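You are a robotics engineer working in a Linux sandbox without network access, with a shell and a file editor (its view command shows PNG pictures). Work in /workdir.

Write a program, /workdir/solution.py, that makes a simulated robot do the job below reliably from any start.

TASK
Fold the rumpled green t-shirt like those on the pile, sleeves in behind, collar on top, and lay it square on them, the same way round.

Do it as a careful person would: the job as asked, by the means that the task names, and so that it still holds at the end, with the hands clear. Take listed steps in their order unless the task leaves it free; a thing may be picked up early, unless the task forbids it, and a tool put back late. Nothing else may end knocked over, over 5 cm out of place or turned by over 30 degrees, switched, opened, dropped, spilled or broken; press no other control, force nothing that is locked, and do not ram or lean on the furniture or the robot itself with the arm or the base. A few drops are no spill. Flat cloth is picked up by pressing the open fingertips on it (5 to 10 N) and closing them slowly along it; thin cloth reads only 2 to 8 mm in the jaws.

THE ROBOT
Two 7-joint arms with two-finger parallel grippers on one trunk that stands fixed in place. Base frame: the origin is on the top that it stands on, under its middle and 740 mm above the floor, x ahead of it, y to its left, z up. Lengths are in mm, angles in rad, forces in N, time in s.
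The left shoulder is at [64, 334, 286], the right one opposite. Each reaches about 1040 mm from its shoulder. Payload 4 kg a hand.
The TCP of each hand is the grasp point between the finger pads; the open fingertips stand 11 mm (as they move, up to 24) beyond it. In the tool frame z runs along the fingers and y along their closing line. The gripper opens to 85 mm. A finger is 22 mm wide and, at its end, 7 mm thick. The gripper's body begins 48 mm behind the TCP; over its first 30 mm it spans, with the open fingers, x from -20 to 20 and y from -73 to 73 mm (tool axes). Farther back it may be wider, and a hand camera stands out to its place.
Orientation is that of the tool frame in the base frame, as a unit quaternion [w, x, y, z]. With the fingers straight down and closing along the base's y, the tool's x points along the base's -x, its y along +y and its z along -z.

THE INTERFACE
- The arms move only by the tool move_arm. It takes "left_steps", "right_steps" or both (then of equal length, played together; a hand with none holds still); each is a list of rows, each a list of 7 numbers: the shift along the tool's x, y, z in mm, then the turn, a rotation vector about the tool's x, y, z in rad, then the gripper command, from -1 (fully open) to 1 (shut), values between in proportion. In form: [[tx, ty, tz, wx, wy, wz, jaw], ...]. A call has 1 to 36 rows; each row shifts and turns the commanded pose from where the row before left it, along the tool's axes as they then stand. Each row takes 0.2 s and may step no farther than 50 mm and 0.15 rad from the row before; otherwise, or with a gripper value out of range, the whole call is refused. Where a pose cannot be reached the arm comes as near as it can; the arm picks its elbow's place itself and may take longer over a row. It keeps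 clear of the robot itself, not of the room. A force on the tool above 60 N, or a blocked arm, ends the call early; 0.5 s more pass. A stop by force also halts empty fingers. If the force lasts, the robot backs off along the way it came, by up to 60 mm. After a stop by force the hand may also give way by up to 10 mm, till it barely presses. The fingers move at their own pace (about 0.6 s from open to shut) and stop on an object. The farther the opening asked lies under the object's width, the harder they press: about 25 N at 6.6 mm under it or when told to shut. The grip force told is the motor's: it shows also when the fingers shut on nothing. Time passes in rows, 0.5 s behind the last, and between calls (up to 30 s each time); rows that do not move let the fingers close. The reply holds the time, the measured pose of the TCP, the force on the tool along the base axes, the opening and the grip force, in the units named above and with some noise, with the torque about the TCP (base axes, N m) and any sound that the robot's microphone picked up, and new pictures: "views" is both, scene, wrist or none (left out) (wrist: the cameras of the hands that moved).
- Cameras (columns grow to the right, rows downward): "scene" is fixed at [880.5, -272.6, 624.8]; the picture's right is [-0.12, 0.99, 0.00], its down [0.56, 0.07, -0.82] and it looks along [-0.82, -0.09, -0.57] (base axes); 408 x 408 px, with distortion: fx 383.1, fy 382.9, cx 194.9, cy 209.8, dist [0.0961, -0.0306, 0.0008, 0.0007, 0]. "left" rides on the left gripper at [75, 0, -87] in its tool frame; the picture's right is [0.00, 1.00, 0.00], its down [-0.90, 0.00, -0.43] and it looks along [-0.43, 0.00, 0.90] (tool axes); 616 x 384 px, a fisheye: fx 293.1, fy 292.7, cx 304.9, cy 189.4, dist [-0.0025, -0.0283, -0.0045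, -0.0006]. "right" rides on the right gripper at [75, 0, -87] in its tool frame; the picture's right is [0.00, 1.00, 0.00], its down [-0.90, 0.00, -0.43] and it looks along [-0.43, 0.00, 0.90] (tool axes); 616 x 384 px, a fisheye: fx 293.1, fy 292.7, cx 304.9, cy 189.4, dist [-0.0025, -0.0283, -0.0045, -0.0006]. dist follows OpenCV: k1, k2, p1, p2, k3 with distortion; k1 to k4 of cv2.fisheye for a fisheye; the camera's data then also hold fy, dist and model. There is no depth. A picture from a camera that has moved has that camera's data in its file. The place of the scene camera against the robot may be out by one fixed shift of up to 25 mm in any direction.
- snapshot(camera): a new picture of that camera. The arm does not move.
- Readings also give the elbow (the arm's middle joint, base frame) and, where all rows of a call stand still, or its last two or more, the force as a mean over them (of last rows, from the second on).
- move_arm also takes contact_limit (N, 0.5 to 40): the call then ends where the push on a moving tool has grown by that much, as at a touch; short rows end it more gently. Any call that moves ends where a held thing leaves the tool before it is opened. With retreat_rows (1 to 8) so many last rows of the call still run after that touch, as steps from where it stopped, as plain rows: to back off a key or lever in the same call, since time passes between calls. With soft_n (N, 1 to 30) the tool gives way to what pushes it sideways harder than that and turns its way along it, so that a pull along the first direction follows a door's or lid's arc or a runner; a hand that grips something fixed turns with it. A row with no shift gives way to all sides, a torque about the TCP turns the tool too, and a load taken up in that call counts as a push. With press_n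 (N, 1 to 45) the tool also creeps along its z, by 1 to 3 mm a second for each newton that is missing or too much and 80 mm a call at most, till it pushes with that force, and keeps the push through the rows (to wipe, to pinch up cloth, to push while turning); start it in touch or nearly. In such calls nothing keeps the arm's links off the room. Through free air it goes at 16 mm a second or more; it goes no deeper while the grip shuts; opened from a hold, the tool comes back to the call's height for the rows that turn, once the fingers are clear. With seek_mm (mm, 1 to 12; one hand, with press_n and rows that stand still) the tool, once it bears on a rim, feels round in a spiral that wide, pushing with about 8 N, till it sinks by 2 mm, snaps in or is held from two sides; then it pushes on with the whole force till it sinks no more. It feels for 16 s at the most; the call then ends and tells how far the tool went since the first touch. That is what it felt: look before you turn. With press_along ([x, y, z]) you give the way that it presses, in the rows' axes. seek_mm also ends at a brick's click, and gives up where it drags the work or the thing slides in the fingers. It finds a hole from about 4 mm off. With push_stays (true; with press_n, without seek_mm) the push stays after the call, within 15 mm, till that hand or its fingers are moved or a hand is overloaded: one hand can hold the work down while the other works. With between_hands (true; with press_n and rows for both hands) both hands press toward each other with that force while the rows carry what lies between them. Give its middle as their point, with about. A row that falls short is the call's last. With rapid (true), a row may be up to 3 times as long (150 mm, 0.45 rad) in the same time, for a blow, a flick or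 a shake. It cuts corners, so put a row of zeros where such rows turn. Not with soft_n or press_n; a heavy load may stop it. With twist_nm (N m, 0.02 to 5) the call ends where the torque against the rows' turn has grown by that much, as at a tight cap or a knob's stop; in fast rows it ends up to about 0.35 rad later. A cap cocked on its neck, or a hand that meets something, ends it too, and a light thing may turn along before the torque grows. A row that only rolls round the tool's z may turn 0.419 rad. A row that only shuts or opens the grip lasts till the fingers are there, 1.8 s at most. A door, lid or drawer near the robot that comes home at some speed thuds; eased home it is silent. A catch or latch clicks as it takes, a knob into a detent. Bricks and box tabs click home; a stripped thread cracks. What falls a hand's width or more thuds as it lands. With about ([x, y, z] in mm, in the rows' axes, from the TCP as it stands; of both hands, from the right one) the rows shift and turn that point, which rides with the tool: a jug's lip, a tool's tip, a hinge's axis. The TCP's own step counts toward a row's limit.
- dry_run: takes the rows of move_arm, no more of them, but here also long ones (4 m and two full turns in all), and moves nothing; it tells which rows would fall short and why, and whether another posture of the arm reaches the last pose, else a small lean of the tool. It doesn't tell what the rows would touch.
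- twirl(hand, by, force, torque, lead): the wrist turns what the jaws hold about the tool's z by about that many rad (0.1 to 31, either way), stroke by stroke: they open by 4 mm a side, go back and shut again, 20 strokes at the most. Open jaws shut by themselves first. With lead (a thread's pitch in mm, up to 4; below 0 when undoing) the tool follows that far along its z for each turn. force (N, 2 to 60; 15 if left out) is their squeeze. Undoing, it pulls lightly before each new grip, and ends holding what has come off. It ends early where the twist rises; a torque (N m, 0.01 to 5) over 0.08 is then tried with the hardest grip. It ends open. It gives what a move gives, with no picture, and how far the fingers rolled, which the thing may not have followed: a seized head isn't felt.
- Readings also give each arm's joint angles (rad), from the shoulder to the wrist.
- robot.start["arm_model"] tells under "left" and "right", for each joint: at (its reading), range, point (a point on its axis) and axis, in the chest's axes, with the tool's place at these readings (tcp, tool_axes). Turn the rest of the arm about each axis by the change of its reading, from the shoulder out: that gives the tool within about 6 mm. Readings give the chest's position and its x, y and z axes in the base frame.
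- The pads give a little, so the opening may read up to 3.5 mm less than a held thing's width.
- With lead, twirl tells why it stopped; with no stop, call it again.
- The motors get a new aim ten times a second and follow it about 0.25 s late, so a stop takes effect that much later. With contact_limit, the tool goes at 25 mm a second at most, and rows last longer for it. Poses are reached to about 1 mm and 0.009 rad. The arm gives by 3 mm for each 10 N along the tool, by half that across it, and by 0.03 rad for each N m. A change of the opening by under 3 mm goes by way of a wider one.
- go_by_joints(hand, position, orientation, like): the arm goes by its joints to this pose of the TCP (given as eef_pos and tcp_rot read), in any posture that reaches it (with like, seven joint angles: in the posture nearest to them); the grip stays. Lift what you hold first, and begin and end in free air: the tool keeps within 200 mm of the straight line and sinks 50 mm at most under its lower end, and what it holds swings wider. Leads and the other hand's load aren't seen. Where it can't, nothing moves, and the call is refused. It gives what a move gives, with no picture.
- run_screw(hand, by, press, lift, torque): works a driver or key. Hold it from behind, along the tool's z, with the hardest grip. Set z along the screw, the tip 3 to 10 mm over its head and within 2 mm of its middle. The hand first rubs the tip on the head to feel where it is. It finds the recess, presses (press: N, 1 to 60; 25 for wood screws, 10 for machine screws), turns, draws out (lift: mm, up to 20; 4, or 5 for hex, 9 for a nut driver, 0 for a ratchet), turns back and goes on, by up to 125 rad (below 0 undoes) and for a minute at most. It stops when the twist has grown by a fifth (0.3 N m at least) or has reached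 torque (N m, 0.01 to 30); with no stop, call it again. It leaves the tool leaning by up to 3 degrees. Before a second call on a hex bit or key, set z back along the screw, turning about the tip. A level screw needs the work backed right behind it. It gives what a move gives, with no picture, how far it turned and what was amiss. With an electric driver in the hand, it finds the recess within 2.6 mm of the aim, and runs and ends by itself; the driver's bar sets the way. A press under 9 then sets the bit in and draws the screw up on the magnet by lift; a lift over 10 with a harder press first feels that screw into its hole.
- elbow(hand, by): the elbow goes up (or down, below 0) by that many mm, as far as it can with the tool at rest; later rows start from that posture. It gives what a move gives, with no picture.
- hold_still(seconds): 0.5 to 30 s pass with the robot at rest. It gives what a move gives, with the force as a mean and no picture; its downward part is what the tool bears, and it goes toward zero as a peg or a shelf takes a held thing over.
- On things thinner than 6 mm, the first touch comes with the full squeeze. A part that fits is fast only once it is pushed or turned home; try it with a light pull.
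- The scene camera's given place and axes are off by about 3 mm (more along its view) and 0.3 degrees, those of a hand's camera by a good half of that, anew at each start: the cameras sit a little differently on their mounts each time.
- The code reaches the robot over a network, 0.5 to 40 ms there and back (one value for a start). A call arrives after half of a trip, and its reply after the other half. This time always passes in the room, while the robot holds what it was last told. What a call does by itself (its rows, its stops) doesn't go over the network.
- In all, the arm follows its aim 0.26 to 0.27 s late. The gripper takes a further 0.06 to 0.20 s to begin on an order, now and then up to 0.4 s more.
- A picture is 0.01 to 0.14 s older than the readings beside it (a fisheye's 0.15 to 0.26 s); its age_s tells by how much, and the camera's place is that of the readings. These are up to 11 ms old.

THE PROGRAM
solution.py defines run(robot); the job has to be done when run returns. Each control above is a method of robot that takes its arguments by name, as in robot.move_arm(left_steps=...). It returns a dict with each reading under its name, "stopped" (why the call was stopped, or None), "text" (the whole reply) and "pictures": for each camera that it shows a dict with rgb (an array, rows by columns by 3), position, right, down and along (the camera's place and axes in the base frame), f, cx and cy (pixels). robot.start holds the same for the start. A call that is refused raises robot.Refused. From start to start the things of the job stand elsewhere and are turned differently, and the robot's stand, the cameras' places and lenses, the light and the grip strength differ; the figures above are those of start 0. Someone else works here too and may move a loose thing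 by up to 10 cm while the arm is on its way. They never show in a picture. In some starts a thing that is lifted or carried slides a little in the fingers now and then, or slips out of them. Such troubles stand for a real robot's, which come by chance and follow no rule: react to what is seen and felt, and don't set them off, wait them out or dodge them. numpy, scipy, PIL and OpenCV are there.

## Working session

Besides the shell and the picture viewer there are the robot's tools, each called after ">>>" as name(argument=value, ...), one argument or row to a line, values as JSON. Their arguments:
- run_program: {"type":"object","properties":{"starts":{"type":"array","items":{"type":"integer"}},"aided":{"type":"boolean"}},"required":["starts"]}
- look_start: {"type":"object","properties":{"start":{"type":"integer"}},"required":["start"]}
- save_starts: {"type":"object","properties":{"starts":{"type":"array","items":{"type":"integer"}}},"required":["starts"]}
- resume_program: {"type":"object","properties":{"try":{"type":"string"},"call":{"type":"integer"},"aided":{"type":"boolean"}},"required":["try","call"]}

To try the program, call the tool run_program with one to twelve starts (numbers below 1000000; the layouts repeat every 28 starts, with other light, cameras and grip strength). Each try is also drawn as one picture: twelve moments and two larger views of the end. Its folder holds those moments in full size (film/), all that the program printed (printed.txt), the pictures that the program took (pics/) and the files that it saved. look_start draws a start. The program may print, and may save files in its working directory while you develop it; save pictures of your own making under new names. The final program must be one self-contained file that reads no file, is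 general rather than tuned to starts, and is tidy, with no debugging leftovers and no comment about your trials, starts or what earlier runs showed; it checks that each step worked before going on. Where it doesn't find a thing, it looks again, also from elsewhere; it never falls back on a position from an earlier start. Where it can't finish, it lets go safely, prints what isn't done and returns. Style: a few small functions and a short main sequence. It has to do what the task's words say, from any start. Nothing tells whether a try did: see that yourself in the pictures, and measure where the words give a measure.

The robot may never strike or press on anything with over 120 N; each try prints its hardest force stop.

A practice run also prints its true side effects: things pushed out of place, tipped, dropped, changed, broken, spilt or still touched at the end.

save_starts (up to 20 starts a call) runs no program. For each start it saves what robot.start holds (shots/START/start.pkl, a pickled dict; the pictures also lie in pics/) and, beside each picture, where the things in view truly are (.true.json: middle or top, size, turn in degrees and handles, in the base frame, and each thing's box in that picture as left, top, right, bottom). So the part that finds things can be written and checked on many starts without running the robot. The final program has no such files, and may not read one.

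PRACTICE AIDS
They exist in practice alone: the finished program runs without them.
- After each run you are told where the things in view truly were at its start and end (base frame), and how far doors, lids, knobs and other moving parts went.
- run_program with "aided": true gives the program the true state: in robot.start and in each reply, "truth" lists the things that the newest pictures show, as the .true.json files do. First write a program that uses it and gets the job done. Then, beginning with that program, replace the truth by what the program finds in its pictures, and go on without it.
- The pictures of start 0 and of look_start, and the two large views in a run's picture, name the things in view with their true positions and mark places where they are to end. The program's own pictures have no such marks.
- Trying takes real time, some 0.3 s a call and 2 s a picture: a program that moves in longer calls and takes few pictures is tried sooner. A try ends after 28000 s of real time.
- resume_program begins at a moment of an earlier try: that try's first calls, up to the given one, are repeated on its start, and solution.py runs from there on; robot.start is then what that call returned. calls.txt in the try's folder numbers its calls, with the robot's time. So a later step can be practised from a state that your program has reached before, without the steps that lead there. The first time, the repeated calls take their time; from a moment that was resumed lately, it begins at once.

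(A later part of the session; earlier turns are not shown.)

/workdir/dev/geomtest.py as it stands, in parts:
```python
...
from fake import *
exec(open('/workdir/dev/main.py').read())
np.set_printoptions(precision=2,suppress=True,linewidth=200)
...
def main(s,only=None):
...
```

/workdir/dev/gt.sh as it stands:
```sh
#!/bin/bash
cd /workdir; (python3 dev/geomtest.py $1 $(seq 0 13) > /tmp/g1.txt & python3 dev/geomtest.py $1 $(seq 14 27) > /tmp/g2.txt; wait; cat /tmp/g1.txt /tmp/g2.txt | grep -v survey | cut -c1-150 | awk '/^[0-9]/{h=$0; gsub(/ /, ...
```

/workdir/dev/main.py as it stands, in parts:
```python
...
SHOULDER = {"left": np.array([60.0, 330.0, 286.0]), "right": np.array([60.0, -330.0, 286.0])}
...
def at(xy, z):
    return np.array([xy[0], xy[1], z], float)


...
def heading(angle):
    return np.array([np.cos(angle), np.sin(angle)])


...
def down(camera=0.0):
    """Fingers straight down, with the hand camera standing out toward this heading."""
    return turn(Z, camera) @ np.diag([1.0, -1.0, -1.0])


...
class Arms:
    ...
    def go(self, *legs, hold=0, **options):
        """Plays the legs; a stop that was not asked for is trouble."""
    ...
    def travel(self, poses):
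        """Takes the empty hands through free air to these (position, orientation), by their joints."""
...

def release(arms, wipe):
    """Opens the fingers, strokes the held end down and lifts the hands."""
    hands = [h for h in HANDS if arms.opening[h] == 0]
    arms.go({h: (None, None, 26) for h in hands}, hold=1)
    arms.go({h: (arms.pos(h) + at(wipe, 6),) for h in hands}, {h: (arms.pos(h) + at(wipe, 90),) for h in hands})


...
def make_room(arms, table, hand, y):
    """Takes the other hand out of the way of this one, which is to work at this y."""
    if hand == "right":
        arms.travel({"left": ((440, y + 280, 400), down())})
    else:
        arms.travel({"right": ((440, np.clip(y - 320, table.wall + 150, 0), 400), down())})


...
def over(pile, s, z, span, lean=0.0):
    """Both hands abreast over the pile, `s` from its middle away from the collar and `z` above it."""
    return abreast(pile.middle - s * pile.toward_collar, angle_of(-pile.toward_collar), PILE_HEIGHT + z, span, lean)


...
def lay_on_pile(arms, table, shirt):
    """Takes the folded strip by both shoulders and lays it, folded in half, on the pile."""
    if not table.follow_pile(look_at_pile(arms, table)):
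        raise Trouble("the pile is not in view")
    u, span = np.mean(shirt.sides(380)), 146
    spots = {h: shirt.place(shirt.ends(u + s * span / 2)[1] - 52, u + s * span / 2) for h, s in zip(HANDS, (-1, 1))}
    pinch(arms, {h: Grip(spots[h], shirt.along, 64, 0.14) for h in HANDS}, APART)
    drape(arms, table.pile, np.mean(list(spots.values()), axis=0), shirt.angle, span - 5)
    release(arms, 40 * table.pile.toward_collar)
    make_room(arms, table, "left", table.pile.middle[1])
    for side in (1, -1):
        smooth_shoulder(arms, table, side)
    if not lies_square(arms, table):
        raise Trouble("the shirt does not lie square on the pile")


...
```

```bash
cd /workdir && python3 - <<'E'
s=open('dev/main.py').read()
def rep(a,b):
    global s
    assert s.count(a)==1,a
    s=s.replace(a,b)
rep('''        arms.travel({"left": ((440, y + 280, 400), down())})
''','''        swing = np.clip((y - 20) / 300, -0.3, 1.2)
        arms.travel({"left": (at(SHOULDER["left"][:2] + 420 * heading(swing), 400), down(swing))})
''')
rep('''def release(arms, wipe):''','''def release(arms, wipe, rise=90):''')
rep('''at(wipe, 90),) for h in hands})''','''at(wipe, rise),) for h in hands})''')
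rep('''    release(arms, 40 * table.pile.toward_collar)
''','''    release(arms, 40 * table.pile.toward_collar, 35)
    arms.go(over(table.pile, 0, 130, span))
''')
open('dev/main.py','w').write(s)
E
dev/gt.sh "pile drag_out" | cut -c1-150 | awk '{print}' | sort -k3,3 -s | sed 's/n *[0-9]* arm/arm/' 
```

```text
0 (257,152,11)   drag_out        arm  311 hand-hand  cam  254 wall  111 tc pole  247 own  220 ex  167 q6 1.89 L q3 0.0 q7 -0.8..0.0  R q3 0.7 q7 
1 (310,429,10)   drag_out        arm  242 up-fore    cam  244 wall   28 el pole  187 own  347 ex  139 q6 1.89 L q3 0.0 q7 -0.5..0.0  R q3 0.4 q7 
2 (327,453,11)   drag_out        arm  242 up-hand    cam  244 wall   56 el pole  184 own  287 ex  139 q6 1.88 L q3 0.0 q7 -0.5..0.0  R q3 0.5 q7 
3 (307,368,-25)   drag_out        arm  273 up-fore    cam  244 wall   56 el pole  176 own  297 ex  155 q6 1.88 L q3 0.0 q7 -0.5..0.0  R q3 0.5 q7
4 (143,523,21)   drag_out        arm  159 up-fore    cam  244 wall  -35 el pole  139 own  307 ex  139 q6 1.90 L q3 0.0 q7 -0.5..0.0  R q3 0.4 q7 
5 (286,414,10)   drag_out        arm  245 up-fore    cam  244 wall   69 el pole  176 own  339 ex  141 q6 1.88 L q3 0.0 q7 -0.5..0.0  R q3 0.5 q7 
6 (222,158,10)   drag_out        arm  311 hand-hand  cam  254 wall  148 tc pole  260 own  154 ex  168 q6 1.89 L q3 0.0 q7 -0.8..0.0  R q3 0.6 q7 
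7 (315,450,-8)   drag_out        arm  242 up-fore    cam  244 wall   64 el pole  185 own  317 ex  139 q6 1.88 L q3 0.0 q7 -0.5..0.0  R q3 0.5 q7 
8 (226,149,5)   drag_out        arm  311 hand-hand  cam  254 wall  148 tc pole  286 own  174 ex  168 q6 1.88 L q3 0.0 q7 -0.8..0.0  R q3 0.4 q7 -
9 (288,501,19)   drag_out        arm  242 up-fore    cam  244 wall   76 el pole  201 own  331 ex  139 q6 1.88 L q3 0.0 q7 -0.5..0.0  R q3 0.4 q7 
10 (294,345,-22)   drag_out        arm  283 up-fore    cam  244 wall  114 wr pole  204 own  291 ex  158 q6 1.90 L q3 0.0 q7 -0.6..0.0  R q3 0.6 q
11 (334,398,6)   drag_out        arm  247 up-hand    cam  244 wall   58 el pole  187 own  284 ex  143 q6 1.88 L q3 0.0 q7 -0.5..0.0  R q3 0.5 q7 
12 (283,143,-27)   drag_out        arm  304 hand-fore  cam  257 wall  112 tc pole  282 own  175 ex  165 q6 1.87 L q3 0.0 q7 -0.9..0.0  R q3 0.3 q
13 (260,132,-4)   drag_out        arm  313 hand-hand  cam  256 wall  111 tc pole  223 own  200 ex  167 q6 1.90 L q3 0.0 q7 -0.8..0.0  R q3 0.9 q7
14 (284,450,28)   drag_out        arm  242 up-fore    cam  244 wall   71 el pole  194 own  324 ex  139 q6 1.88 L q3 0.0 q7 -0.5..0.0  R q3 0.4 q7
15 (295,402,4)   drag_out        arm  245 up-fore    cam  244 wall   11 el pole  152 own  304 ex  142 q6 1.89 L q3 0.0 q7 -0.5..0.0  R q3 0.5 q7 
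16 (255,128,14)   drag_out        arm  304 hand-fore  cam  257 wall  112 tc pole  282 own  162 ex  165 q6 1.88 L q3 0.0 q7 -0.9..0.0  R q3 0.4 q7
17 (340,76,-6)   drag_out        arm  320 hand-hand  cam  262 wall  112 tc pole  276 own  226 ex  165 q6 1.88 L q3 0.0 q7 -0.9..0.0  R q3 0.5 q7 
18 (279,445,-1)   drag_out        arm  242 up-hand    cam  244 wall   54 el pole  147 own  311 ex  139 q6 1.88 L q3 0.0 q7 -0.5..0.0  R q3 0.6 q7
19 (292,473,11)   drag_out        arm  242 up-fore    cam  244 wall   64 el pole  166 own  328 ex  139 q6 1.88 L q3 0.0 q7 -0.5..0.0  R q3 0.6 q7
20 (237,117,-24)   drag_out        arm  318 hand-hand  cam  261 wall  112 tc pole  265 own  179 ex  165 q6 1.89 L q3 0.0 q7 -0.9..0.0  R q3 0.7 q
21 (242,550,-15)   drag_out        arm  242 up-fore    cam  244 wall   19 el pole  172 own  322 ex  139 q6 1.89 L q3 0.0 q7 -0.5..0.0  R q3 0.5 q
22 (305,362,-21)   drag_out        arm  274 up-fore    cam  244 wall   64 el pole  177 own  326 ex  155 q6 1.88 L q3 0.0 q7 -0.5..0.0  R q3 0.5 q
23 (292,416,-10)   drag_out        arm  244 up-fore    cam  244 wall   65 el pole  165 own  332 ex  141 q6 1.88 L q3 0.0 q7 -0.5..0.0  R q3 0.6 q
24 (241,527,28)   drag_out        arm  199 up-hand    cam  244 wall    0 el pole  145 own  339 ex  139 q6 1.88 L q3 0.0 q7 -0.5..0.0  R q3 0.5 q7
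25 (241,87,-18)   drag_out        arm  321 hand-hand  cam  264 wall  112 tc pole  274 own  195 ex  165 q6 1.87 L q3 0.0 q7 -0.9..0.0  R q3 0.3 q7
26 (170,540,-14)   drag_out        arm  199 up-fore    cam  244 wall    2 el pole  148 own  346 ex  139 q6 1.88 L q3 0.0 q7 -0.5..0.0  R q3 0.5 q
27 (288,416,32)   drag_out        arm  254 up-fore    cam  244 wall   55 el pole  151 own  310 ex  147 q6 1.88 L q3 0.0 q7 -0.5..0.0  R q3 0.6 q7
0 (257,152,11)   pile            arm  149 hand-fore  cam   10 wall  208 wr pole  119 own  175 ex  -43 q6 1.89 L q3 0.7 q7 -1.6..1.7  R q3 0.2 q7 
1 (310,429,10)   pile            arm  149 hand-hand  cam    3 wall   64 el pole  141 own  205 ex -111 q6 2.04 L q3 1.5 q7 -1.4..2.2  R q3 0.2 q7 
2 (327,453,11)   pile            arm  134 hand-hand  cam    8 wall  114 el pole  138 own  231 ex  -55 q6 1.91 L q3 1.9 q7 -1.6..2.2  R q3 0.2 q7 
3 (307,368,-25)   pile            arm  106 fore-hand  cam    8 wall  113 el pole  114 own  210 ex    7 q6 1.92 L q3 1.5 q7 -1.6..3.1  R q3 0.3 q7
4 (143,523,21)   pile            arm  100 fore-fore  cam   -5 wall   64 el pole  106 own  188 ex -152 q6 2.04 L q3 1.9 q7 -1.8..2.9  R q3 0.3 q7 
5 (286,414,10)   pile            arm  133 hand-hand  cam    8 wall  114 el pole  123 own  185 ex  -96 q6 1.99 L q3 1.7 q7 -1.6..2.2  R q3 0.2 q7 
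6 (222,158,10)   pile            arm  151 fore-fore  cam   10 wall  316 wr pole  119 own  155 ex  -49 q6 1.88 L q3 0.8 q7 -1.6..1.8  R q3 0.2 q7 
7 (315,450,-8)   pile            arm  133 hand-hand  cam    8 wall  114 el pole  135 own  240 ex  -43 q6 1.95 L q3 1.9 q7 -1.6..2.6  R q3 0.3 q7 
8 (226,149,5)   pile            arm  151 fore-fore  cam   10 wall  316 wr pole  119 own  160 ex  -45 q6 1.88 L q3 0.7 q7 -1.6..1.9  R q3 0.3 q7 -
9 (288,501,19)   pile            arm  135 hand-hand  cam    8 wall  114 el pole  138 own  209 ex -138 q6 2.04 L q3 1.6 q7 -1.6..2.3  R q3 0.2 q7 
10 (294,345,-22)   pile            arm  128 up-fore    cam    8 wall  206 el pole  109 own  185 ex  -22 q6 1.90 L q3 2.2 q7 -1.6..2.5  R q3 0.3 q
11 (334,398,6)   pile            arm  133 hand-hand  cam    8 wall  114 el pole  138 own  216 ex  -35 q6 1.88 L q3 2.1 q7 -1.6..2.1  R q3 0.2 q7 
12 (283,143,-27)   pile            arm  143 fore-fore  cam    8 wall  280 wr pole  115 own  203 ex   -7 q6 1.89 L q3 0.3 q7 -1.6..2.3  R q3 0.3 q
13 (260,132,-4)   pile            arm  148 hand-fore  cam   11 wall  200 wr pole  118 own  183 ex  -33 q6 1.90 L q3 0.5 q7 -1.6..1.9  R q3 0.3 q7
14 (284,450,28)   pile            arm  133 hand-hand  cam    8 wall  114 el pole  138 own  193 ex -143 q6 2.01 L q3 1.6 q7 -1.6..2.0  R q3 0.2 q7
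15 (295,402,4)   pile            arm  149 hand-hand  cam    3 wall   64 el pole  117 own  185 ex -105 q6 2.04 L q3 1.5 q7 -1.4..2.2  R q3 0.2 q7 
16 (255,128,14)   pile            arm  143 hand-fore  cam   11 wall  280 wr pole  115 own  191 ex  -35 q6 1.89 L q3 0.6 q7 -1.6..1.5  R q3 0.2 q7
17 (340,76,-6)   pile            arm  131 fore-fore  cam   11 wall  242 wr pole  112 own  250 ex   27 q6 1.89 L q3 0.1 q7 -1.6..1.4  R q3 0.2 q7 
18 (279,445,-1)   pile            arm  132 up-fore    cam    8 wall  114 el pole  122 own  201 ex -102 q6 2.04 L q3 1.6 q7 -1.6..2.5  R q3 0.3 q7
19 (292,473,11)   pile            arm  134 hand-hand  cam    8 wall  114 el pole  138 own  216 ex -119 q6 2.03 L q3 1.6 q7 -1.6..2.3  R q3 0.2 q7
20 (237,117,-24)   pile            arm  136 fore-fore  cam    9 wall  256 wr pole  111 own  183 ex  -29 q6 1.88 L q3 0.2 q7 -1.6..2.1  R q3 0.2 q
21 (242,550,-15)   pile            arm  152 fore-fore  cam    3 wall   64 el pole  126 own  154 ex  -78 q6 2.04 L q3 2.0 q7 -1.4..2.9  R q3 0.3 q
22 (305,362,-21)   pile            arm  133 hand-hand  cam    8 wall  112 el pole  105 own  201 ex  -10 q6 1.91 L q3 2.2 q7 -1.6..2.5  R q3 0.3 q
23 (292,416,-10)   pile            arm  128 up-fore    cam    8 wall  114 el pole  122 own  203 ex  -51 q6 1.98 L q3 1.8 q7 -1.6..2.6  R q3 0.3 q
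24 (241,527,28)   pile            arm  111 fore-fore  cam   -1 wall   64 el pole  105 own  210 ex -193 q6 2.04 L q3 1.6 q7 -1.7..2.3  R q3 0.2 q7
25 (241,87,-18)   pile            arm  129 fore-fore  cam    9 wall  234 wr pole  111 own  198 ex  -22 q6 1.88 L q3 0.2 q7 -1.6..1.8  R q3 0.3 q7
26 (170,540,-14)   pile            arm  111 fore-fore  cam   -1 wall   64 el pole  105 own  120 ex -108 q6 2.04 L q3 2.0 q7 -1.7..3.1  R q3 0.3 q
27 (288,416,32)   pile            arm  132 up-fore    cam    8 wall  114 el pole  138 own  174 ex -119 q6 1.96 L q3 1.7 q7 -1.6..0.9  R q3 0.2 q7
```

```bash
cd /workdir && cat dev/main.py
```

```text
"""Spread a rumpled t-shirt, fold it like those on the pile and lay it on them."""
from collections import namedtuple
from contextlib import suppress
from itertools import permutations

import cv2
import numpy as np
from scipy import ndimage
from scipy.spatial.transform import Rotation

HANDS = ("left", "right")
SIDE = {"left": 1, "right": -1}
SHOULDER = {"left": np.array([60.0, 330.0, 286.0]), "right": np.array([60.0, -330.0, 286.0])}
UPPER_ARM, FOREARM, HAND, TIP = 421.0, 314.0, 334.0, 24.0
CAMERA = np.array([75.0, 0.0, -120.0])
EASY_CAMERA = {"left": -0.7, "right": 0.5}
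X, Y, Z = np.eye(3)

CELL = 2.0
CORNER = np.array([-100.0, -900.0])
GRID = CORNER + CELL * np.stack(np.mgrid[:400, :900], -1)

# The shirt's outline, measured along it from the hem and across it from its middle.
HALF_OUTLINE = np.array([(0, 160), (268, 154), (260, 190), (338, 240), (378, 192), (404, 138), (434, 51)], float)
SHIRT_LENGTH, PRINT_PLACE = 434.0, (305.0, 0.0)
PILE_HEIGHT, PILE_SIZE = 42.0, (185.0, 218.0)
APART = 0.13

# The fingers close along `way`. With a tilt the inner finger stays on `point` and the outer one sweeps the edge in.
Grip = namedtuple("Grip", "point way opening tilt")
Packet = namedtuple("Packet", "middle toward_collar size patch print")


class Trouble(Exception):
    """A step did not work; the hands let go and the shirt is looked at anew."""


# Geometry

def unit(v):
    return np.asarray(v, float) / max(np.linalg.norm(v), 1e-9)


def at(xy, z):
    return np.array([xy[0], xy[1], z], float)


def turn(axis, angle):
    return Rotation.from_rotvec(unit(axis) * angle).as_matrix()


def heading(angle):
    return np.array([np.cos(angle), np.sin(angle)])


def angle_of(v):
    return np.arctan2(v[1], v[0])


def wrap(angle):
    return (angle + np.pi) % (2 * np.pi) - np.pi


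def down(camera=0.0):
    """Fingers straight down, with the hand camera standing out toward this heading."""
    return turn(Z, camera) @ np.diag([1.0, -1.0, -1.0])


def easy_camera(hand, way):
    """Of the two headings of the hand camera with which the fingers close along `way`, the one that suits the wrist."""
    return EASY_CAMERA[hand] + wrap(2 * (angle_of(way) + np.pi / 2 - EASY_CAMERA[hand])) / 2


def leaned(rot, toward, angle):
    """The orientation with the hand's body leaned over in a level direction."""
    return turn(np.cross(Z, at(toward, 0)), angle) @ rot


def posture(hand, pos, rot):
    """The joint angles for this pose with the elbow straight over the line from shoulder to wrist."""
    v = pos - HAND * rot[:, 2] - SHOULDER[hand]
    bend = np.arccos(np.clip((v @ v - UPPER_ARM ** 2 - FOREARM ** 2) / (2 * UPPER_ARM * FOREARM), -1, 1))
    pitch = np.arctan2(np.hypot(*v[:2]), v[2]) - np.arctan2(FOREARM * np.sin(bend), UPPER_ARM + FOREARM * np.cos(bend))
    wrist = (turn(Z, angle_of(v)) @ turn(Y, pitch + bend)).T @ rot @ turn(Z, np.pi)
    roll, flex, spin = Rotation.from_matrix(wrist).as_euler("ZYZ")
    if abs(roll) > np.pi / 2:
        roll, flex, spin = wrap(roll + np.pi), -flex, wrap(spin + np.pi)
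    return np.array([-SIDE[hand] * angle_of(v), pitch, 0, bend, SIDE[hand] * roll, flex, SIDE[hand] * spin])


def strain(hand, pos, rot):
    """By how much this pose overtaxes elbow and wrist, or brings the arm near the mast or the other arm's foot."""
    wrist, foot = pos - HAND * rot[:, 2], SHOULDER[hand] * (1, -1, 1)
    arm = np.vstack([np.linspace(SHOULDER[hand], wrist, 16), np.linspace(wrist, pos - 130 * rot[:, 2], 6)])
    reach, camera = np.linalg.norm(wrist - SHOULDER[hand]), pos + rot @ CAMERA - foot
    return np.clip([3 * (reach - 724), 3 * (270 - reach), 500 * (abs(posture(hand, pos, rot)[5]) - 1.9),
                    105 - np.hypot(*arm.T[:2]).min(), 135 - np.hypot(*(arm - foot).T[:2]).min(),
                    118 - np.linalg.norm(np.maximum(camera, (-999, -999, 0)))], 0, None).sum()


def reachable(hand, pos, rot):
    """The orientation, leaned as little as the arm needs: back for far places, outward for near ones."""
    best = (strain(hand, pos, rot), rot)
    for angle in np.arange(0.02, 1.3, 0.02):
        if 25 * angle > best[0]:
            break
        options = (leaned(rot, way, angle) for way in np.linspace(unit((SHOULDER[hand] - pos)[:2]), (1, 0), 6))
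        best = min(best, *((25 * angle + strain(hand, pos, r), r) for r in options), key=lambda option: option[0])
    return best[1]


# Moving

class Arms:
    """Straight-line moves of one or both hands; a position is that of the shut fingers' tips."""

    def __init__(self, robot):
        self.robot = robot
        self.state = robot.start
        self.opening = {h: 85.0 for h in HANDS}
        self.wish = {h: self.rot(h) for h in HANDS}

    def pos(self, hand):
        return np.array(self.state[hand + "_eef_pos"], float) + TIP * self.rot(hand)[:, 2]

    def rot(self, hand):
        return Rotation.from_quat(np.roll(self.state[hand + "_tcp_rot"], -1)).as_matrix()

    def width(self, hand):
        return self.state[hand + "_gripper_width"]

    def holding(self):
        return [h for h in HANDS if self.opening[h] == 0 and self.width(h) > 0.8]

    def pose_for(self, hand, pos):
        """The pose here that is nearest to the wished orientation, without winding the last joint to its end."""
        rot, now = reachable(hand, pos, self.wish[hand]), self.state[hand + "_joint angles"][6]
        spin = now + wrap(posture(hand, pos, rot)[6] - now)
        return pos, rot @ turn(Z, SIDE[hand] * (np.clip(spin, -2.85, 2.85) - spin))

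    def rows(self, legs, hold):
        """The rows for these legs. Each maps hands to (position, orientation, opening); None stays as it is."""
        hands = [h for h in HANDS if any(h in leg for leg in legs)]
        now = {h: (self.pos(h), self.rot(h), self.opening[h]) for h in hands}
        rows = {h: [] for h in hands}
        for leg in legs:
            goal, count = dict(now), leg.get("rows", 1)
            for h in set(leg) & set(HANDS):
                pos, rot, opening = (*leg[h], None, None)[:3]
                self.wish[h] = self.wish[h] if rot is None else rot
                self.opening[h] = self.opening[h] if opening is None else opening
                pose = now[h][:2] if pos is None else self.pose_for(h, np.array(pos, float))
                goal[h] = (*pose, self.opening[h])
                count = max(count, np.linalg.norm(pose[0] - now[h][0]) / leg.get("step", 46),
                            Rotation.from_matrix(now[h][1].T @ pose[1]).magnitude() / 0.148)
            count = int(np.ceil(count))
            for h in hands:
                (p, r, w), (q, s, v) = now[h], goal[h]
                spin = Rotation.from_matrix(r.T @ s).as_rotvec() / count
                swing = TIP * (Z - Rotation.from_rotvec(spin).apply(Z))
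                for i in range(count):
                    shift = (r @ Rotation.from_rotvec(spin * i).as_matrix()).T @ (q - p) / count + swing
                    rows[h].append([*shift, *spin, 1 - 2 * (w + (v - w) * (i + 1) / count) / 85])
            now = goal
        return {h: np.array(rows[h] + [[0] * 6 + rows[h][-1][6:]] * hold) for h in hands}

    def go(self, *legs, hold=0, **options):
        """Plays the legs; a stop that was not asked for is trouble."""
        rows = self.rows(legs, hold)
        for i in range(0, max(map(len, rows.values())), 36):
            self.state = self.robot.move_arm(**{h + "_steps": r[i:i + 36].tolist() for h, r in rows.items()}, **options)
            if "contact_limit" in options:
                break
            if self.state["stopped"] or "out of reach" in self.state["text"]:
                raise Trouble(self.state["stopped"] or "a place was out of reach")

    def carry(self, *legs, **options):
        """Like go, and checks that the cloth is still in the fingers."""
        self.go(*legs, **options)
        if len(self.holding()) < sum(self.opening[h] == 0 for h in HANDS):
            raise Trouble("the cloth slipped out of the fingers")

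    def travel(self, poses):
        """Takes the empty hands through free air to these (position, orientation), by their joints."""
        def room(order):
            first, second = order[0], order[-1]
            return min(np.linalg.norm(np.linspace(self.pos(a), poses[a][0], 20)[:, :2] - b[:2], axis=1).min()
                       for a, b in ((first, self.pos(second)), (second, poses[first][0])))

        for order in sorted(permutations(poses), key=room, reverse=True):
            try:
                for hand in order:
                    pos, self.wish[hand] = np.array(poses[hand][0], float), poses[hand][1]
                    rot = reachable(hand, pos, self.wish[hand])
                    self.state = self.robot.go_by_joints(
                        hand=hand, position=(pos - TIP * rot[:, 2]).tolist(), like=posture(hand, pos, rot).tolist(),
                        orientation=np.roll(Rotation.from_matrix(rot).as_quat(), 1).tolist())
                    if self.state["stopped"]:
                        raise Trouble(self.state["stopped"])
                return
            except self.robot.Refused:
                continue
        raise Trouble("the arms are in each other's way")


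def pinch(arms, grips, apart=0.0, level=0.0):
    """Presses the open fingers on the cloth and closes them slowly; `apart` leans the hands away from each other."""
    middle = np.mean([grip.point for grip in grips.values()], axis=0)
    start, above = {}, {}
    for h, (point, way, opening, tilt) in grips.items():
        start[h] = point + way * (opening / 2 if tilt else 0)
        above[h] = (at(start[h], level + 110), leaned(leaned(down(easy_camera(h, way)), way, tilt), point - middle, apart))
    arms.travel(above)
    arms.go({h: (at(start[h], level + 50), None, g.opening) for h, g in grips.items()},
            {h: (at(start[h], level + 5 + g.tilt * g.opening / 2 + 11 * apart),) for h, g in grips.items()})
    shut = {h: (arms.pos(h) + at(g.point - start[h], -g.tilt * g.opening / 4), None, 0) for h, g in grips.items()}
    arms.go({**{h: (None,) for h in grips}, "rows": 4}, {**shut, "rows": 8}, hold=1, press_n=7)
    if len(arms.holding()) < len(grips):
        raise Trouble("the fingers shut on nothing")


def release(arms, wipe, rise=90):
    """Opens the fingers, strokes the held end down and lifts the hands."""
    hands = [h for h in HANDS if arms.opening[h] == 0]
    arms.go({h: (None, None, 26) for h in hands}, hold=1)
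    arms.go({h: (arms.pos(h) + at(wipe, 6),) for h in hands}, {h: (arms.pos(h) + at(wipe, rise),) for h in hands})


# Seeing

def pixels(picture, points):
    """Where points of the base frame lie in a hand camera's picture, and whether they can be seen."""
    d = points - picture["position"]
    x, y, z = d @ picture["right"], d @ picture["down"], d @ picture["along"]
    r = np.hypot(x, y) + 1e-9
    theta = np.arctan2(r, z)
    scale = theta * np.polyval([*picture["dist"][3::-1], 1], theta ** 2) / r
    x, y = x * scale, y * scale
    u, v = picture["f"] * x + picture["cx"], picture["fy"] * y + picture["cy"]
    rows, cols = picture["rgb"].shape[:2]
    fingers = ((y > 0.09) & (np.abs(x) > 0.29)) | (y > 0.53)
    seen = (theta < 1.0) & (u > 1) & (u < cols - 2) & (v > 1) & (v < rows - 2) & ~fingers
    return u.astype(np.float32), v.astype(np.float32), seen


class View:
    """The plane at height z seen from above, each cell taken from the nearest camera that shows it."""

    def __init__(self, pictures, z=5.0):
        points = np.dstack([GRID, np.full(GRID.shape[:2], z)])
        self.rgb = np.zeros(points.shape, np.uint8)
        nearest = np.full(points.shape[:2], np.inf)
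        for picture in pictures:
            u, v, seen = pixels(picture, points)
            distance = np.linalg.norm(points - picture["position"], axis=-1)
            take = seen & (distance < nearest)
            self.rgb[take] = cv2.remap(np.ascontiguousarray(picture["rgb"]), u, v, cv2.INTER_LINEAR)[take]
            nearest[take] = distance[take]
        self.seen = np.isfinite(nearest)
        r, g, b = np.moveaxis(np.log(cv2.GaussianBlur(self.rgb, (0, 0), 0.7) + 6.0), -1, 0)
        self.yellow = 2 * g - r - b
        green = ndimage.binary_opening((g - r > 0.1) & (g - b > 0.03) & self.seen)
        if not green.any():
            raise Trouble("no green cloth is in view")
        self.pale = ndimage.binary_opening((np.minimum(r, b) > np.median(g[green]) - 0.05) & (g - r > -0.12) & ~green)
        self.cloth = ndimage.binary_fill_holes(ndimage.binary_closing(green, iterations=2))

    def patches(self, without=False):
        """The pieces of green cloth, largest first."""
        labels, count = ndimage.label(self.cloth & ~np.asarray(without))
        found = [labels == i for i in range(1, count + 1) if area(labels == i) > 8000]
        return sorted(found, key=area, reverse=True)


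def area(patch):
    return np.count_nonzero(patch) * CELL ** 2


def sample(image, points):
    cells = np.clip(np.rint((points - CORNER) / CELL).astype(int), 0, np.array(image.shape[:2]) - 1)
    return image[cells[..., 0], cells[..., 1]]


def depth_in(patch):
    """How far each cell lies inside the patch's rim; below zero outside."""
    return CELL * (ndimage.distance_transform_edt(patch) - ndimage.distance_transform_edt(~patch))


def resampled(polygon, step):
    closed = np.vstack([polygon, polygon[:1]])
    run_ = np.r_[0, np.cumsum(np.linalg.norm(np.diff(closed, axis=0), axis=1))]
    return np.stack([np.interp(np.arange(0, run_[-1], step), run_, closed[:, i]) for i in (0, 1)], -1)


def rim(patch):
    """Evenly spaced points around a patch."""
    contour = max(cv2.findContours(patch.astype(np.uint8), cv2.RETR_EXTERNAL, cv2.CHAIN_APPROX_NONE)[0], key=len)
    return resampled(ndimage.gaussian_filter1d(CORNER + CELL * contour[:, 0, ::-1], 1.0, axis=0, mode="wrap"), 2.0)


def first_rise(profile, places):
    """The place at which the table's colour first gives way to a yellower one."""
    known = np.isfinite(profile)
    profile, places = ndimage.median_filter(profile[known], 5), places[known]
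    rise = np.array([profile[i + 2:i + 12].min() - np.median(profile[i - 12:i - 2]) for i in range(12, len(profile) - 12)])
    if not len(rise) or rise.max() < 0.1:
        raise Trouble("the table's edges are not in view")
    first = np.argmax(rise > max(0.1, 0.5 * rise.max()))
    return places[12 + first + int(np.argmax(np.gradient(profile)[12 + first:24 + first]))]


def table_edges(view):
    """The x of the table's front edge and the y of the wall at its right end."""
    bare = np.ma.array(view.yellow, mask=~view.seen | ndimage.binary_dilation(view.cloth, iterations=8))
    x, y = GRID[:, 0, 0], GRID[0, :, 1]
    front = first_rise(np.ma.median(bare[x > 250][:, np.abs(y - 50) < 300], axis=1).filled(np.nan), x[x > 250])
    rows = bare[(x > 180) & (x < front - 10)][:, y < -250]
    return front, first_rise(np.ma.median(rows, axis=0).filled(np.nan)[::-1], y[y < -250][::-1])
< truncated lines 320-406 >
...  return points[np.argmin(np.linalg.norm(points - point, axis=1))]

    def corner(self, tip, depth=34):
        """A grip on a corner or lobe of the rim."""
        near = GRID[self.patch & (np.linalg.norm(GRID - tip, axis=-1) < 60)]
        way = unit(tip - near.mean(0))
        return Grip(tip - depth * way, way, depth + 10, 0.1)


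class Table:
    """The table's edges, the pile, and the free place where the shirt is worked."""

    def __init__(self, pictures):
        self.front, self.wall = table_edges(View(pictures))
        self.near = max(self.front - 350, 75.0)
        found = packets(View(pictures, PILE_HEIGHT))
        if not found:
            raise Trouble("the pile is not in view")
        self.set_pile(found[0])

    def set_pile(self, pile):
        self.pile, self.taken = pile, ndimage.binary_dilation(pile.patch, iterations=12)
        self.end = min(GRID[pile.patch][:, 1].min() - 80, 230.0)
        self.y = max(min(-60.0, self.end - 220), self.wall + 340)

    def follow_pile(self, pictures):
        """Notes where the pile is now, if it can be seen bare."""
        for pile in packets(View(pictures, PILE_HEIGHT)):
            if np.linalg.norm(pile.middle - self.pile.middle) < 130 and np.abs(pile.size - PILE_SIZE).max() < 30:
                self.set_pile(pile)
                return True
        return False


def look(arms, left, right):
    """Pictures from both hands, held high over these two y."""
    rot = leaned(down(), X, 0.12)
    arms.travel({"left": ((440, left, 400), rot), "right": ((440, right, 400), rot)})
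    arms.go({h: (None, None, 85) for h in HANDS}, hold=1, views="wrist")
    return [arms.state["pictures"][h] for h in HANDS]


def survey(arms):
    """Brings the hands away from the table's ends, unwinding the wrists, and looks over the whole table."""
    arms.go({h: ((420, 200 * SIDE[h], 380), arms.rot(h) @ turn(Z, -0.7 * SIDE[h] * arms.state[h + "_joint angles"][6]))
             for h in HANDS})
    for places in ((300, -150), (450, -250), (150, -200)):
        try:
            return Table(look(arms, *places))
        except Trouble as trouble:
            print("Looking again:", trouble)
    raise Trouble("the table and the pile were not found")


def look_at_pile(arms, table):
    y = table.pile.middle[1]
    return look(arms, y, min(y - 300, 0))[:1]


def find_shirt(arms, table):
    """A view of the free place and the shirt's patch in it; no patch if the shirt is not there."""
    for y in (table.y, table.y + 120):
        pictures = look(arms, y + 150, y - 150)
        table.follow_pile(pictures)
        view = View(pictures)
        patches = [p for p in view.patches(without=table.taken) if GRID[p][:, 1].mean() < table.end + 50]
        if patches:
            return view, patches[0]
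    return view, None


# Spreading

def make_room(arms, table, hand, y):
    """Takes the other hand out of the way of this one, which is to work at this y."""
    if hand == "right":
        swing = np.clip((y - 20) / 300, -0.3, 1.2)
        arms.travel({"left": (at(SHOULDER["left"][:2] + 420 * heading(swing), 400), down(swing))})
    else:
        arms.travel({"right": ((440, np.clip(y - 320, table.wall + 150, 0), 400), down())})


def draw_out(arms, table, hand):
    """Lifts the held shirt high and draws it out along the free place."""
    x, y, z = arms.pos(hand)
    begin = max(table.end - 550, table.wall + 150) if hand == "right" else table.y
    arms.carry({hand: ((min(x + 30, table.front), y, min(z + 150, 450)),)}, {hand: ((table.front - 80, begin, 500), down())})
    arms.carry({hand: ((table.front - 180, table.end, 14),)})
    release(arms, (0, 20))


def drag_out(arms, table, shirt, liking):
    """Draws the shirt out by an outstanding tip, rather one in the direction liked."""
    points = shirt.rim[(shirt.rim[:, 0] < table.front - 25) & (shirt.rim[:, 1] < table.end + 45)]
    arm = points - GRID[shirt.patch].mean(0)
    make_room(arms, table, "right", table.end)
    pinch(arms, {"right": shirt.corner(points[np.argmax(np.linalg.norm(arm, axis=1) + 0.2 * arm @ liking)])})
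    draw_out(arms, table, "right")


def take_back(arms, table):
    """Draws a shirt that lies badly on or beside the pile back to the free place."""
    view = View(look_at_pile(arms, table), PILE_HEIGHT / 2)
    beside = view.patches(without=table.taken)
    point = GRID.reshape(-1, 2)[np.argmax(depth_in(beside[0]))] if beside else table.pile.middle
    make_room(arms, table, "left", table.y)
    pinch(arms, {"left": Grip(point, Y[:2], 60, 0)}, level=0 if beside else PILE_HEIGHT + 5)
    draw_out(arms, table, "left")


def lay_inward(arms, table, left_x, right_x, y):
    """Lifts the shirt between both hands, draws its top edge taut and lays it in over the table's edge."""
    span = np.linalg.norm(arms.pos("left") - arms.pos("right")) - 10

    def both(x, z, skew=0):
        return {h: ((x + s * skew / 2, y + s * span / 2, z),) for h, s in zip(HANDS, (1, -1))}

    arms.carry({h: (arms.pos(h) + (10, -4 * SIDE[h], 100),) for h in HANDS}, both(table.front - 30, 380))
    span += 200
    arms.carry({**both(table.front - 30, 380), "step": 3}, contact_limit=2)
    span = np.linalg.norm(arms.pos("left") - arms.pos("right")) - 4
    x, skew = (left_x + right_x) / 2, left_x - right_x
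    span = np.sqrt(span ** 2 - skew ** 2)
    arms.carry(both(table.front + 35, 370, skew), both(table.front + 35, 200, skew),
               both(table.front - 130, 75, skew), both(x, 12, skew))


def open_out(arms, table, shirt):
    """Spreads the drawn-out shirt between its two ends, which are a sleeve and the opposite corner of the hem."""
    points = shirt.rim[shirt.rim[:, 0] < table.front - 15]
    tip = points[np.argmax(points[:, 1])]
    corner = points[np.argmax(np.linalg.norm(points - tip, axis=1))]
    pinch(arms, {"left": shirt.corner(tip, 38), "right": shirt.corner(corner, 38)})
    lay_inward(arms, table, table.near + 10, table.near + 55, table.y)
    release(arms, (-15, 0))


def side_grips(table, shirt):
    """Grips on the far side: at the hem's corner and at the shoulder, or at the sleeve if the shoulder is tucked in."""
    points = shirt.rim[shirt.rim[:, 0] < table.front - 15]
    v, u = shirt.local(points).T
    corner = shirt.corner(points[np.argmax(u - 1.3 * v)], 36)
    shoulder = shirt.nearest(shirt.place(385, 140), 16, table.front)
    if np.linalg.norm(shoulder - shirt.place(385, 140)) > 70:
        return {"left": shirt.corner(points[np.argmax(u + 0.7 * v)], 38), "right": corner}
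    return {"left": Grip(shoulder, shirt.across, 46, 0), "right": corner}


def turn_over(arms, table, shirt):
    """Lifts the shirt by its far side and lays it down again, flatter and on its other face."""
    pinch(arms, side_grips(table, shirt))
    lay_inward(arms, table, table.near + 15, table.near, table.y)
    release(arms, (-25, 0))


# Folding

def fold_near_side(arms, table, shirt):
    """Lifts the face-up shirt on its far fold line, so that this side falls behind, and lays it face down."""
    u = shirt.sides(40)[1] - 58
    grips = {"left": Grip(shirt.place(shirt.ends(96)[1] - 15, 96), shirt.across, 44, 0),
             "right": Grip(shirt.place(shirt.ends(u)[0] + 34, u), -shirt.along, 44, 0.1)}
    pinch(arms, grips)
    lay_inward(arms, table, table.near + 38, table.near + 48, max(min(table.y, -160), table.wall + 290))
    release(arms, (-25, 0))


def fold_far_side(arms, table, shirt):
    """Lays the far side and its sleeve over the face-down shirt."""
    places = np.arange(40, 380, 20.0)
    near = np.polyfit(places, [shirt.sides(v)[0] for v in places], 1)
    hinge = shirt.place(0, np.polyval(near, 0) + 174)
    outward = axes(angle_of(shirt.place(420, np.polyval(near, 420) + 192) - hinge))[1]
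    u = shirt.sides(40)[1]
    hem = shirt.place(shirt.ends(u - 20)[0] + 16, u - 28)
    points = shirt.local(shirt.rim)
    tip = shirt.corner(shirt.place(*points[np.argmax(points[:, 1] + 0.3 * points[:, 0])]))
    sleeve = tip.point - tip.way * max(0, tip.point[0] + tip.opening * tip.way[0] + 4 - table.front) / tip.way[0]
    pinch(arms, {"left": Grip(sleeve, shirt.across, 42, 0.08), "right": Grip(hem, shirt.across, 36, 0.1)})
    held, rots = {"left": sleeve, "right": hem}, dict(arms.wish)
    radius = {h: (held[h] - hinge) @ outward for h in HANDS}
    swing = {"left": 7 * shirt.along - radius["left"] * outward, "right": -radius["right"] * outward}
    arms.carry(*({"step": 30, **{h: (at(held[h] + swing[h] * (1 - np.cos(a)), 12 + 0.8 * radius[h] * np.sin(a)),
                                     leaned(rots[h], -outward, 0.08 * a)) for h in HANDS}}
                 for a in np.linspace(0.6, np.pi, 6)))
    release(arms, -50 * outward)


def abreast(middle, angle, z, span, lean):
    """Both hands side by side across the heading, leaned toward it and a little apart."""
    along, across = axes(angle)
    rot = leaned(down(angle - np.pi / 2), along, lean)
    return {h: (at(middle + s * across * span / 2, z), leaned(rot, s * across, APART)) for h, s in zip(HANDS, (-1, 1))}


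def over(pile, s, z, span, lean=0.0):
    """Both hands abreast over the pile, `s` from its middle away from the collar and `z` above it."""
    return abreast(pile.middle - s * pile.toward_collar, angle_of(-pile.toward_collar), PILE_HEIGHT + z, span, lean)


def drape(arms, pile, middle, angle, span):
    """Lifts the strip by its shoulders, lays its hem half on the pile and the collar half back over it."""
    out = angle_of(-pile.toward_collar)
    arms.carry({**abreast(middle + (10, -10), angle, 80, span, 0.1), "step": 20},
               abreast(middle + (50, 20), angle, 250, span, 0.05), abreast(middle + (100, 70), angle - 0.4, 425, span, 0))
    places = np.linspace([*middle + (100, 70), angle - 0.4], [*pile.middle + 30 * heading(out), out], 4)[1:]
    arms.carry(*({**abreast(place[:2], place[2], 440, span, 0), "step": 30} for place in places))
    arms.carry({**over(pile, -62, 394, span), "step": 20}, hold=3)
    arms.carry(*({**over(pile, s, z, span), "step": 30} for s, z in ((-45, 368), (50, 277), (140, 190))))
    arms.carry(*({**over(pile, s, z, span), "step": 30} for s, z in ((80, 150), (0, 85), (-50, 24))))


def smooth_shoulder(arms, table, side):
    """Holds the shirt down behind a shoulder with one finger, while the other strokes the shoulder flat."""
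    pile = table.pile
    point = pile.middle + 15 * pile.toward_collar + 68 * side * axes(angle_of(pile.toward_collar))[1]
    rots = {h: leaned(down(easy_camera(h, pile.toward_collar)), pile.toward_collar, 0.05) for h in HANDS}
    hand = min(HANDS, key=lambda h: strain(h, at(point + 40 * pile.toward_collar, PILE_HEIGHT + 10), rots[h]))
    make_room(arms, table, hand, point[1])
    arms.travel({hand: (at(point, PILE_HEIGHT + 110), rots[hand])})
    arms.go({hand: (None, None, 0), "rows": 3}, {hand: (at(point, PILE_HEIGHT + 22),), "step": 30})
    spread = arms.pos(hand) + at(41 * pile.toward_collar, -11)
    arms.go({hand: (None,), "rows": 5}, {hand: (spread, None, 82), "rows": 10}, press_n=4)
    arms.go({hand: (arms.pos(hand) + 90 * Z,)})


def lies_square(arms, table):
    """Whether the pile's top shows one outline and the print where the pile had them."""
    pile = table.pile
    return any(np.linalg.norm(top.middle - pile.middle) < 20 and top.toward_collar @ pile.toward_collar > 0.97
               and (top.size < pile.size + 45).all() and len(top.print) > 0.5 * len(pile.print)
               and np.linalg.norm(top.print.mean(0) - pile.print.mean(0)) < 40
               for top in packets(View(look_at_pile(arms, table), PILE_HEIGHT + 20)))


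def lay_on_pile(arms, table, shirt):
    """Takes the folded strip by both shoulders and lays it, folded in half, on the pile."""
    if not table.follow_pile(look_at_pile(arms, table)):
        raise Trouble("the pile is not in view")
    u, span = np.mean(shirt.sides(380)), 146
    spots = {h: shirt.place(shirt.ends(u + s * span / 2)[1] - 52, u + s * span / 2) for h, s in zip(HANDS, (-1, 1))}
    pinch(arms, {h: Grip(spots[h], shirt.along, 64, 0.14) for h in HANDS}, APART)
    drape(arms, table.pile, np.mean(list(spots.values()), axis=0), shirt.angle, span - 5)
    release(arms, 40 * table.pile.toward_collar, 35)
    arms.go(over(table.pile, 0, 130, span))
    make_room(arms, table, "left", table.pile.middle[1])
    for side in (1, -1):
        smooth_shoulder(arms, table, side)
    if not lies_square(arms, table):
        raise Trouble("the shirt does not lie square on the pile")


# The job

def let_go(arms, table):
    """Opens and raises the hands; a shirt that hangs from one of them is first laid on the free place."""
    keep = [h for h in arms.holding() if arms.pos(h)[2] > 150 or arms.pos(h)[1] > table.end + 50][:1]
    free = [h for h in HANDS if h not in keep]
    with suppress(Trouble):
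        arms.go({h: (None, None, 40) for h in free}, hold=1)
        arms.go({h: (at(arms.pos(h), max(arms.pos(h)[2], 130)),) for h in free})
    with suppress(Trouble):
        for hand in keep:
            make_room(arms, table, hand, max(table.end, arms.pos(hand)[1]) if hand == "right" else table.y)
            draw_out(arms, table, hand)


def next_step(arms, table, done, stuck):
    """Looks at the shirt and returns the step that suits it as it lies, with what that step needs."""
    view, patch = find_shirt(arms, table)
    if patch is None:
        return (take_back,)
    for folds, (before, step) in enumerate([(fold_near_side, fold_far_side), (fold_far_side, lay_on_pile)], 1):
        if done[-1:] == [before] and not stuck and (shirt := Shirt(view, patch, folds)).miss < 12 - folds:
            return step, shirt
    shirt = Shirt(view, patch, 0)
    if done[-1:] == [drag_out] and not stuck:
        return open_out, shirt
    if shirt.face_up and shirt.along[1] > 0.9 and max(shirt.side_miss, shirt.hem_miss) < 9 and area(patch) > 115000 and not stuck:
        return fold_near_side, shirt
    span = np.linalg.norm(np.subtract(*(grip.point for grip in side_grips(table, shirt).values())))
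    if area(patch) > 70000 and abs(wrap(shirt.angle - 2)) < 1.75 and 210 < span < 460 and done[-5:] != [turn_over] * 5 and not stuck:
        return turn_over, shirt
    return drag_out, shirt, shirt.along if area(patch) > 90000 else heading(np.pi / 2 + 0.4 * len(done))


def run(robot):
    arms, done, troubles = Arms(robot), [], 0
    try:
        table = survey(arms)
    except Trouble as trouble:
        return print("Not done, the shirt was not touched:", trouble)
    while lay_on_pile not in done and len(done) < 24 and troubles < 6:
        try:
            step, *needs = next_step(arms, table, done, troubles >= 2)
            step(arms, table, *needs)
            done, troubles = done + [step], 0
        except Trouble as trouble:
            print("Looking again:", trouble)
            let_go(arms, table)
            troubles += 1
    if lay_on_pile not in done:
        print("Not done: the shirt does not lie folded on the pile.")
```

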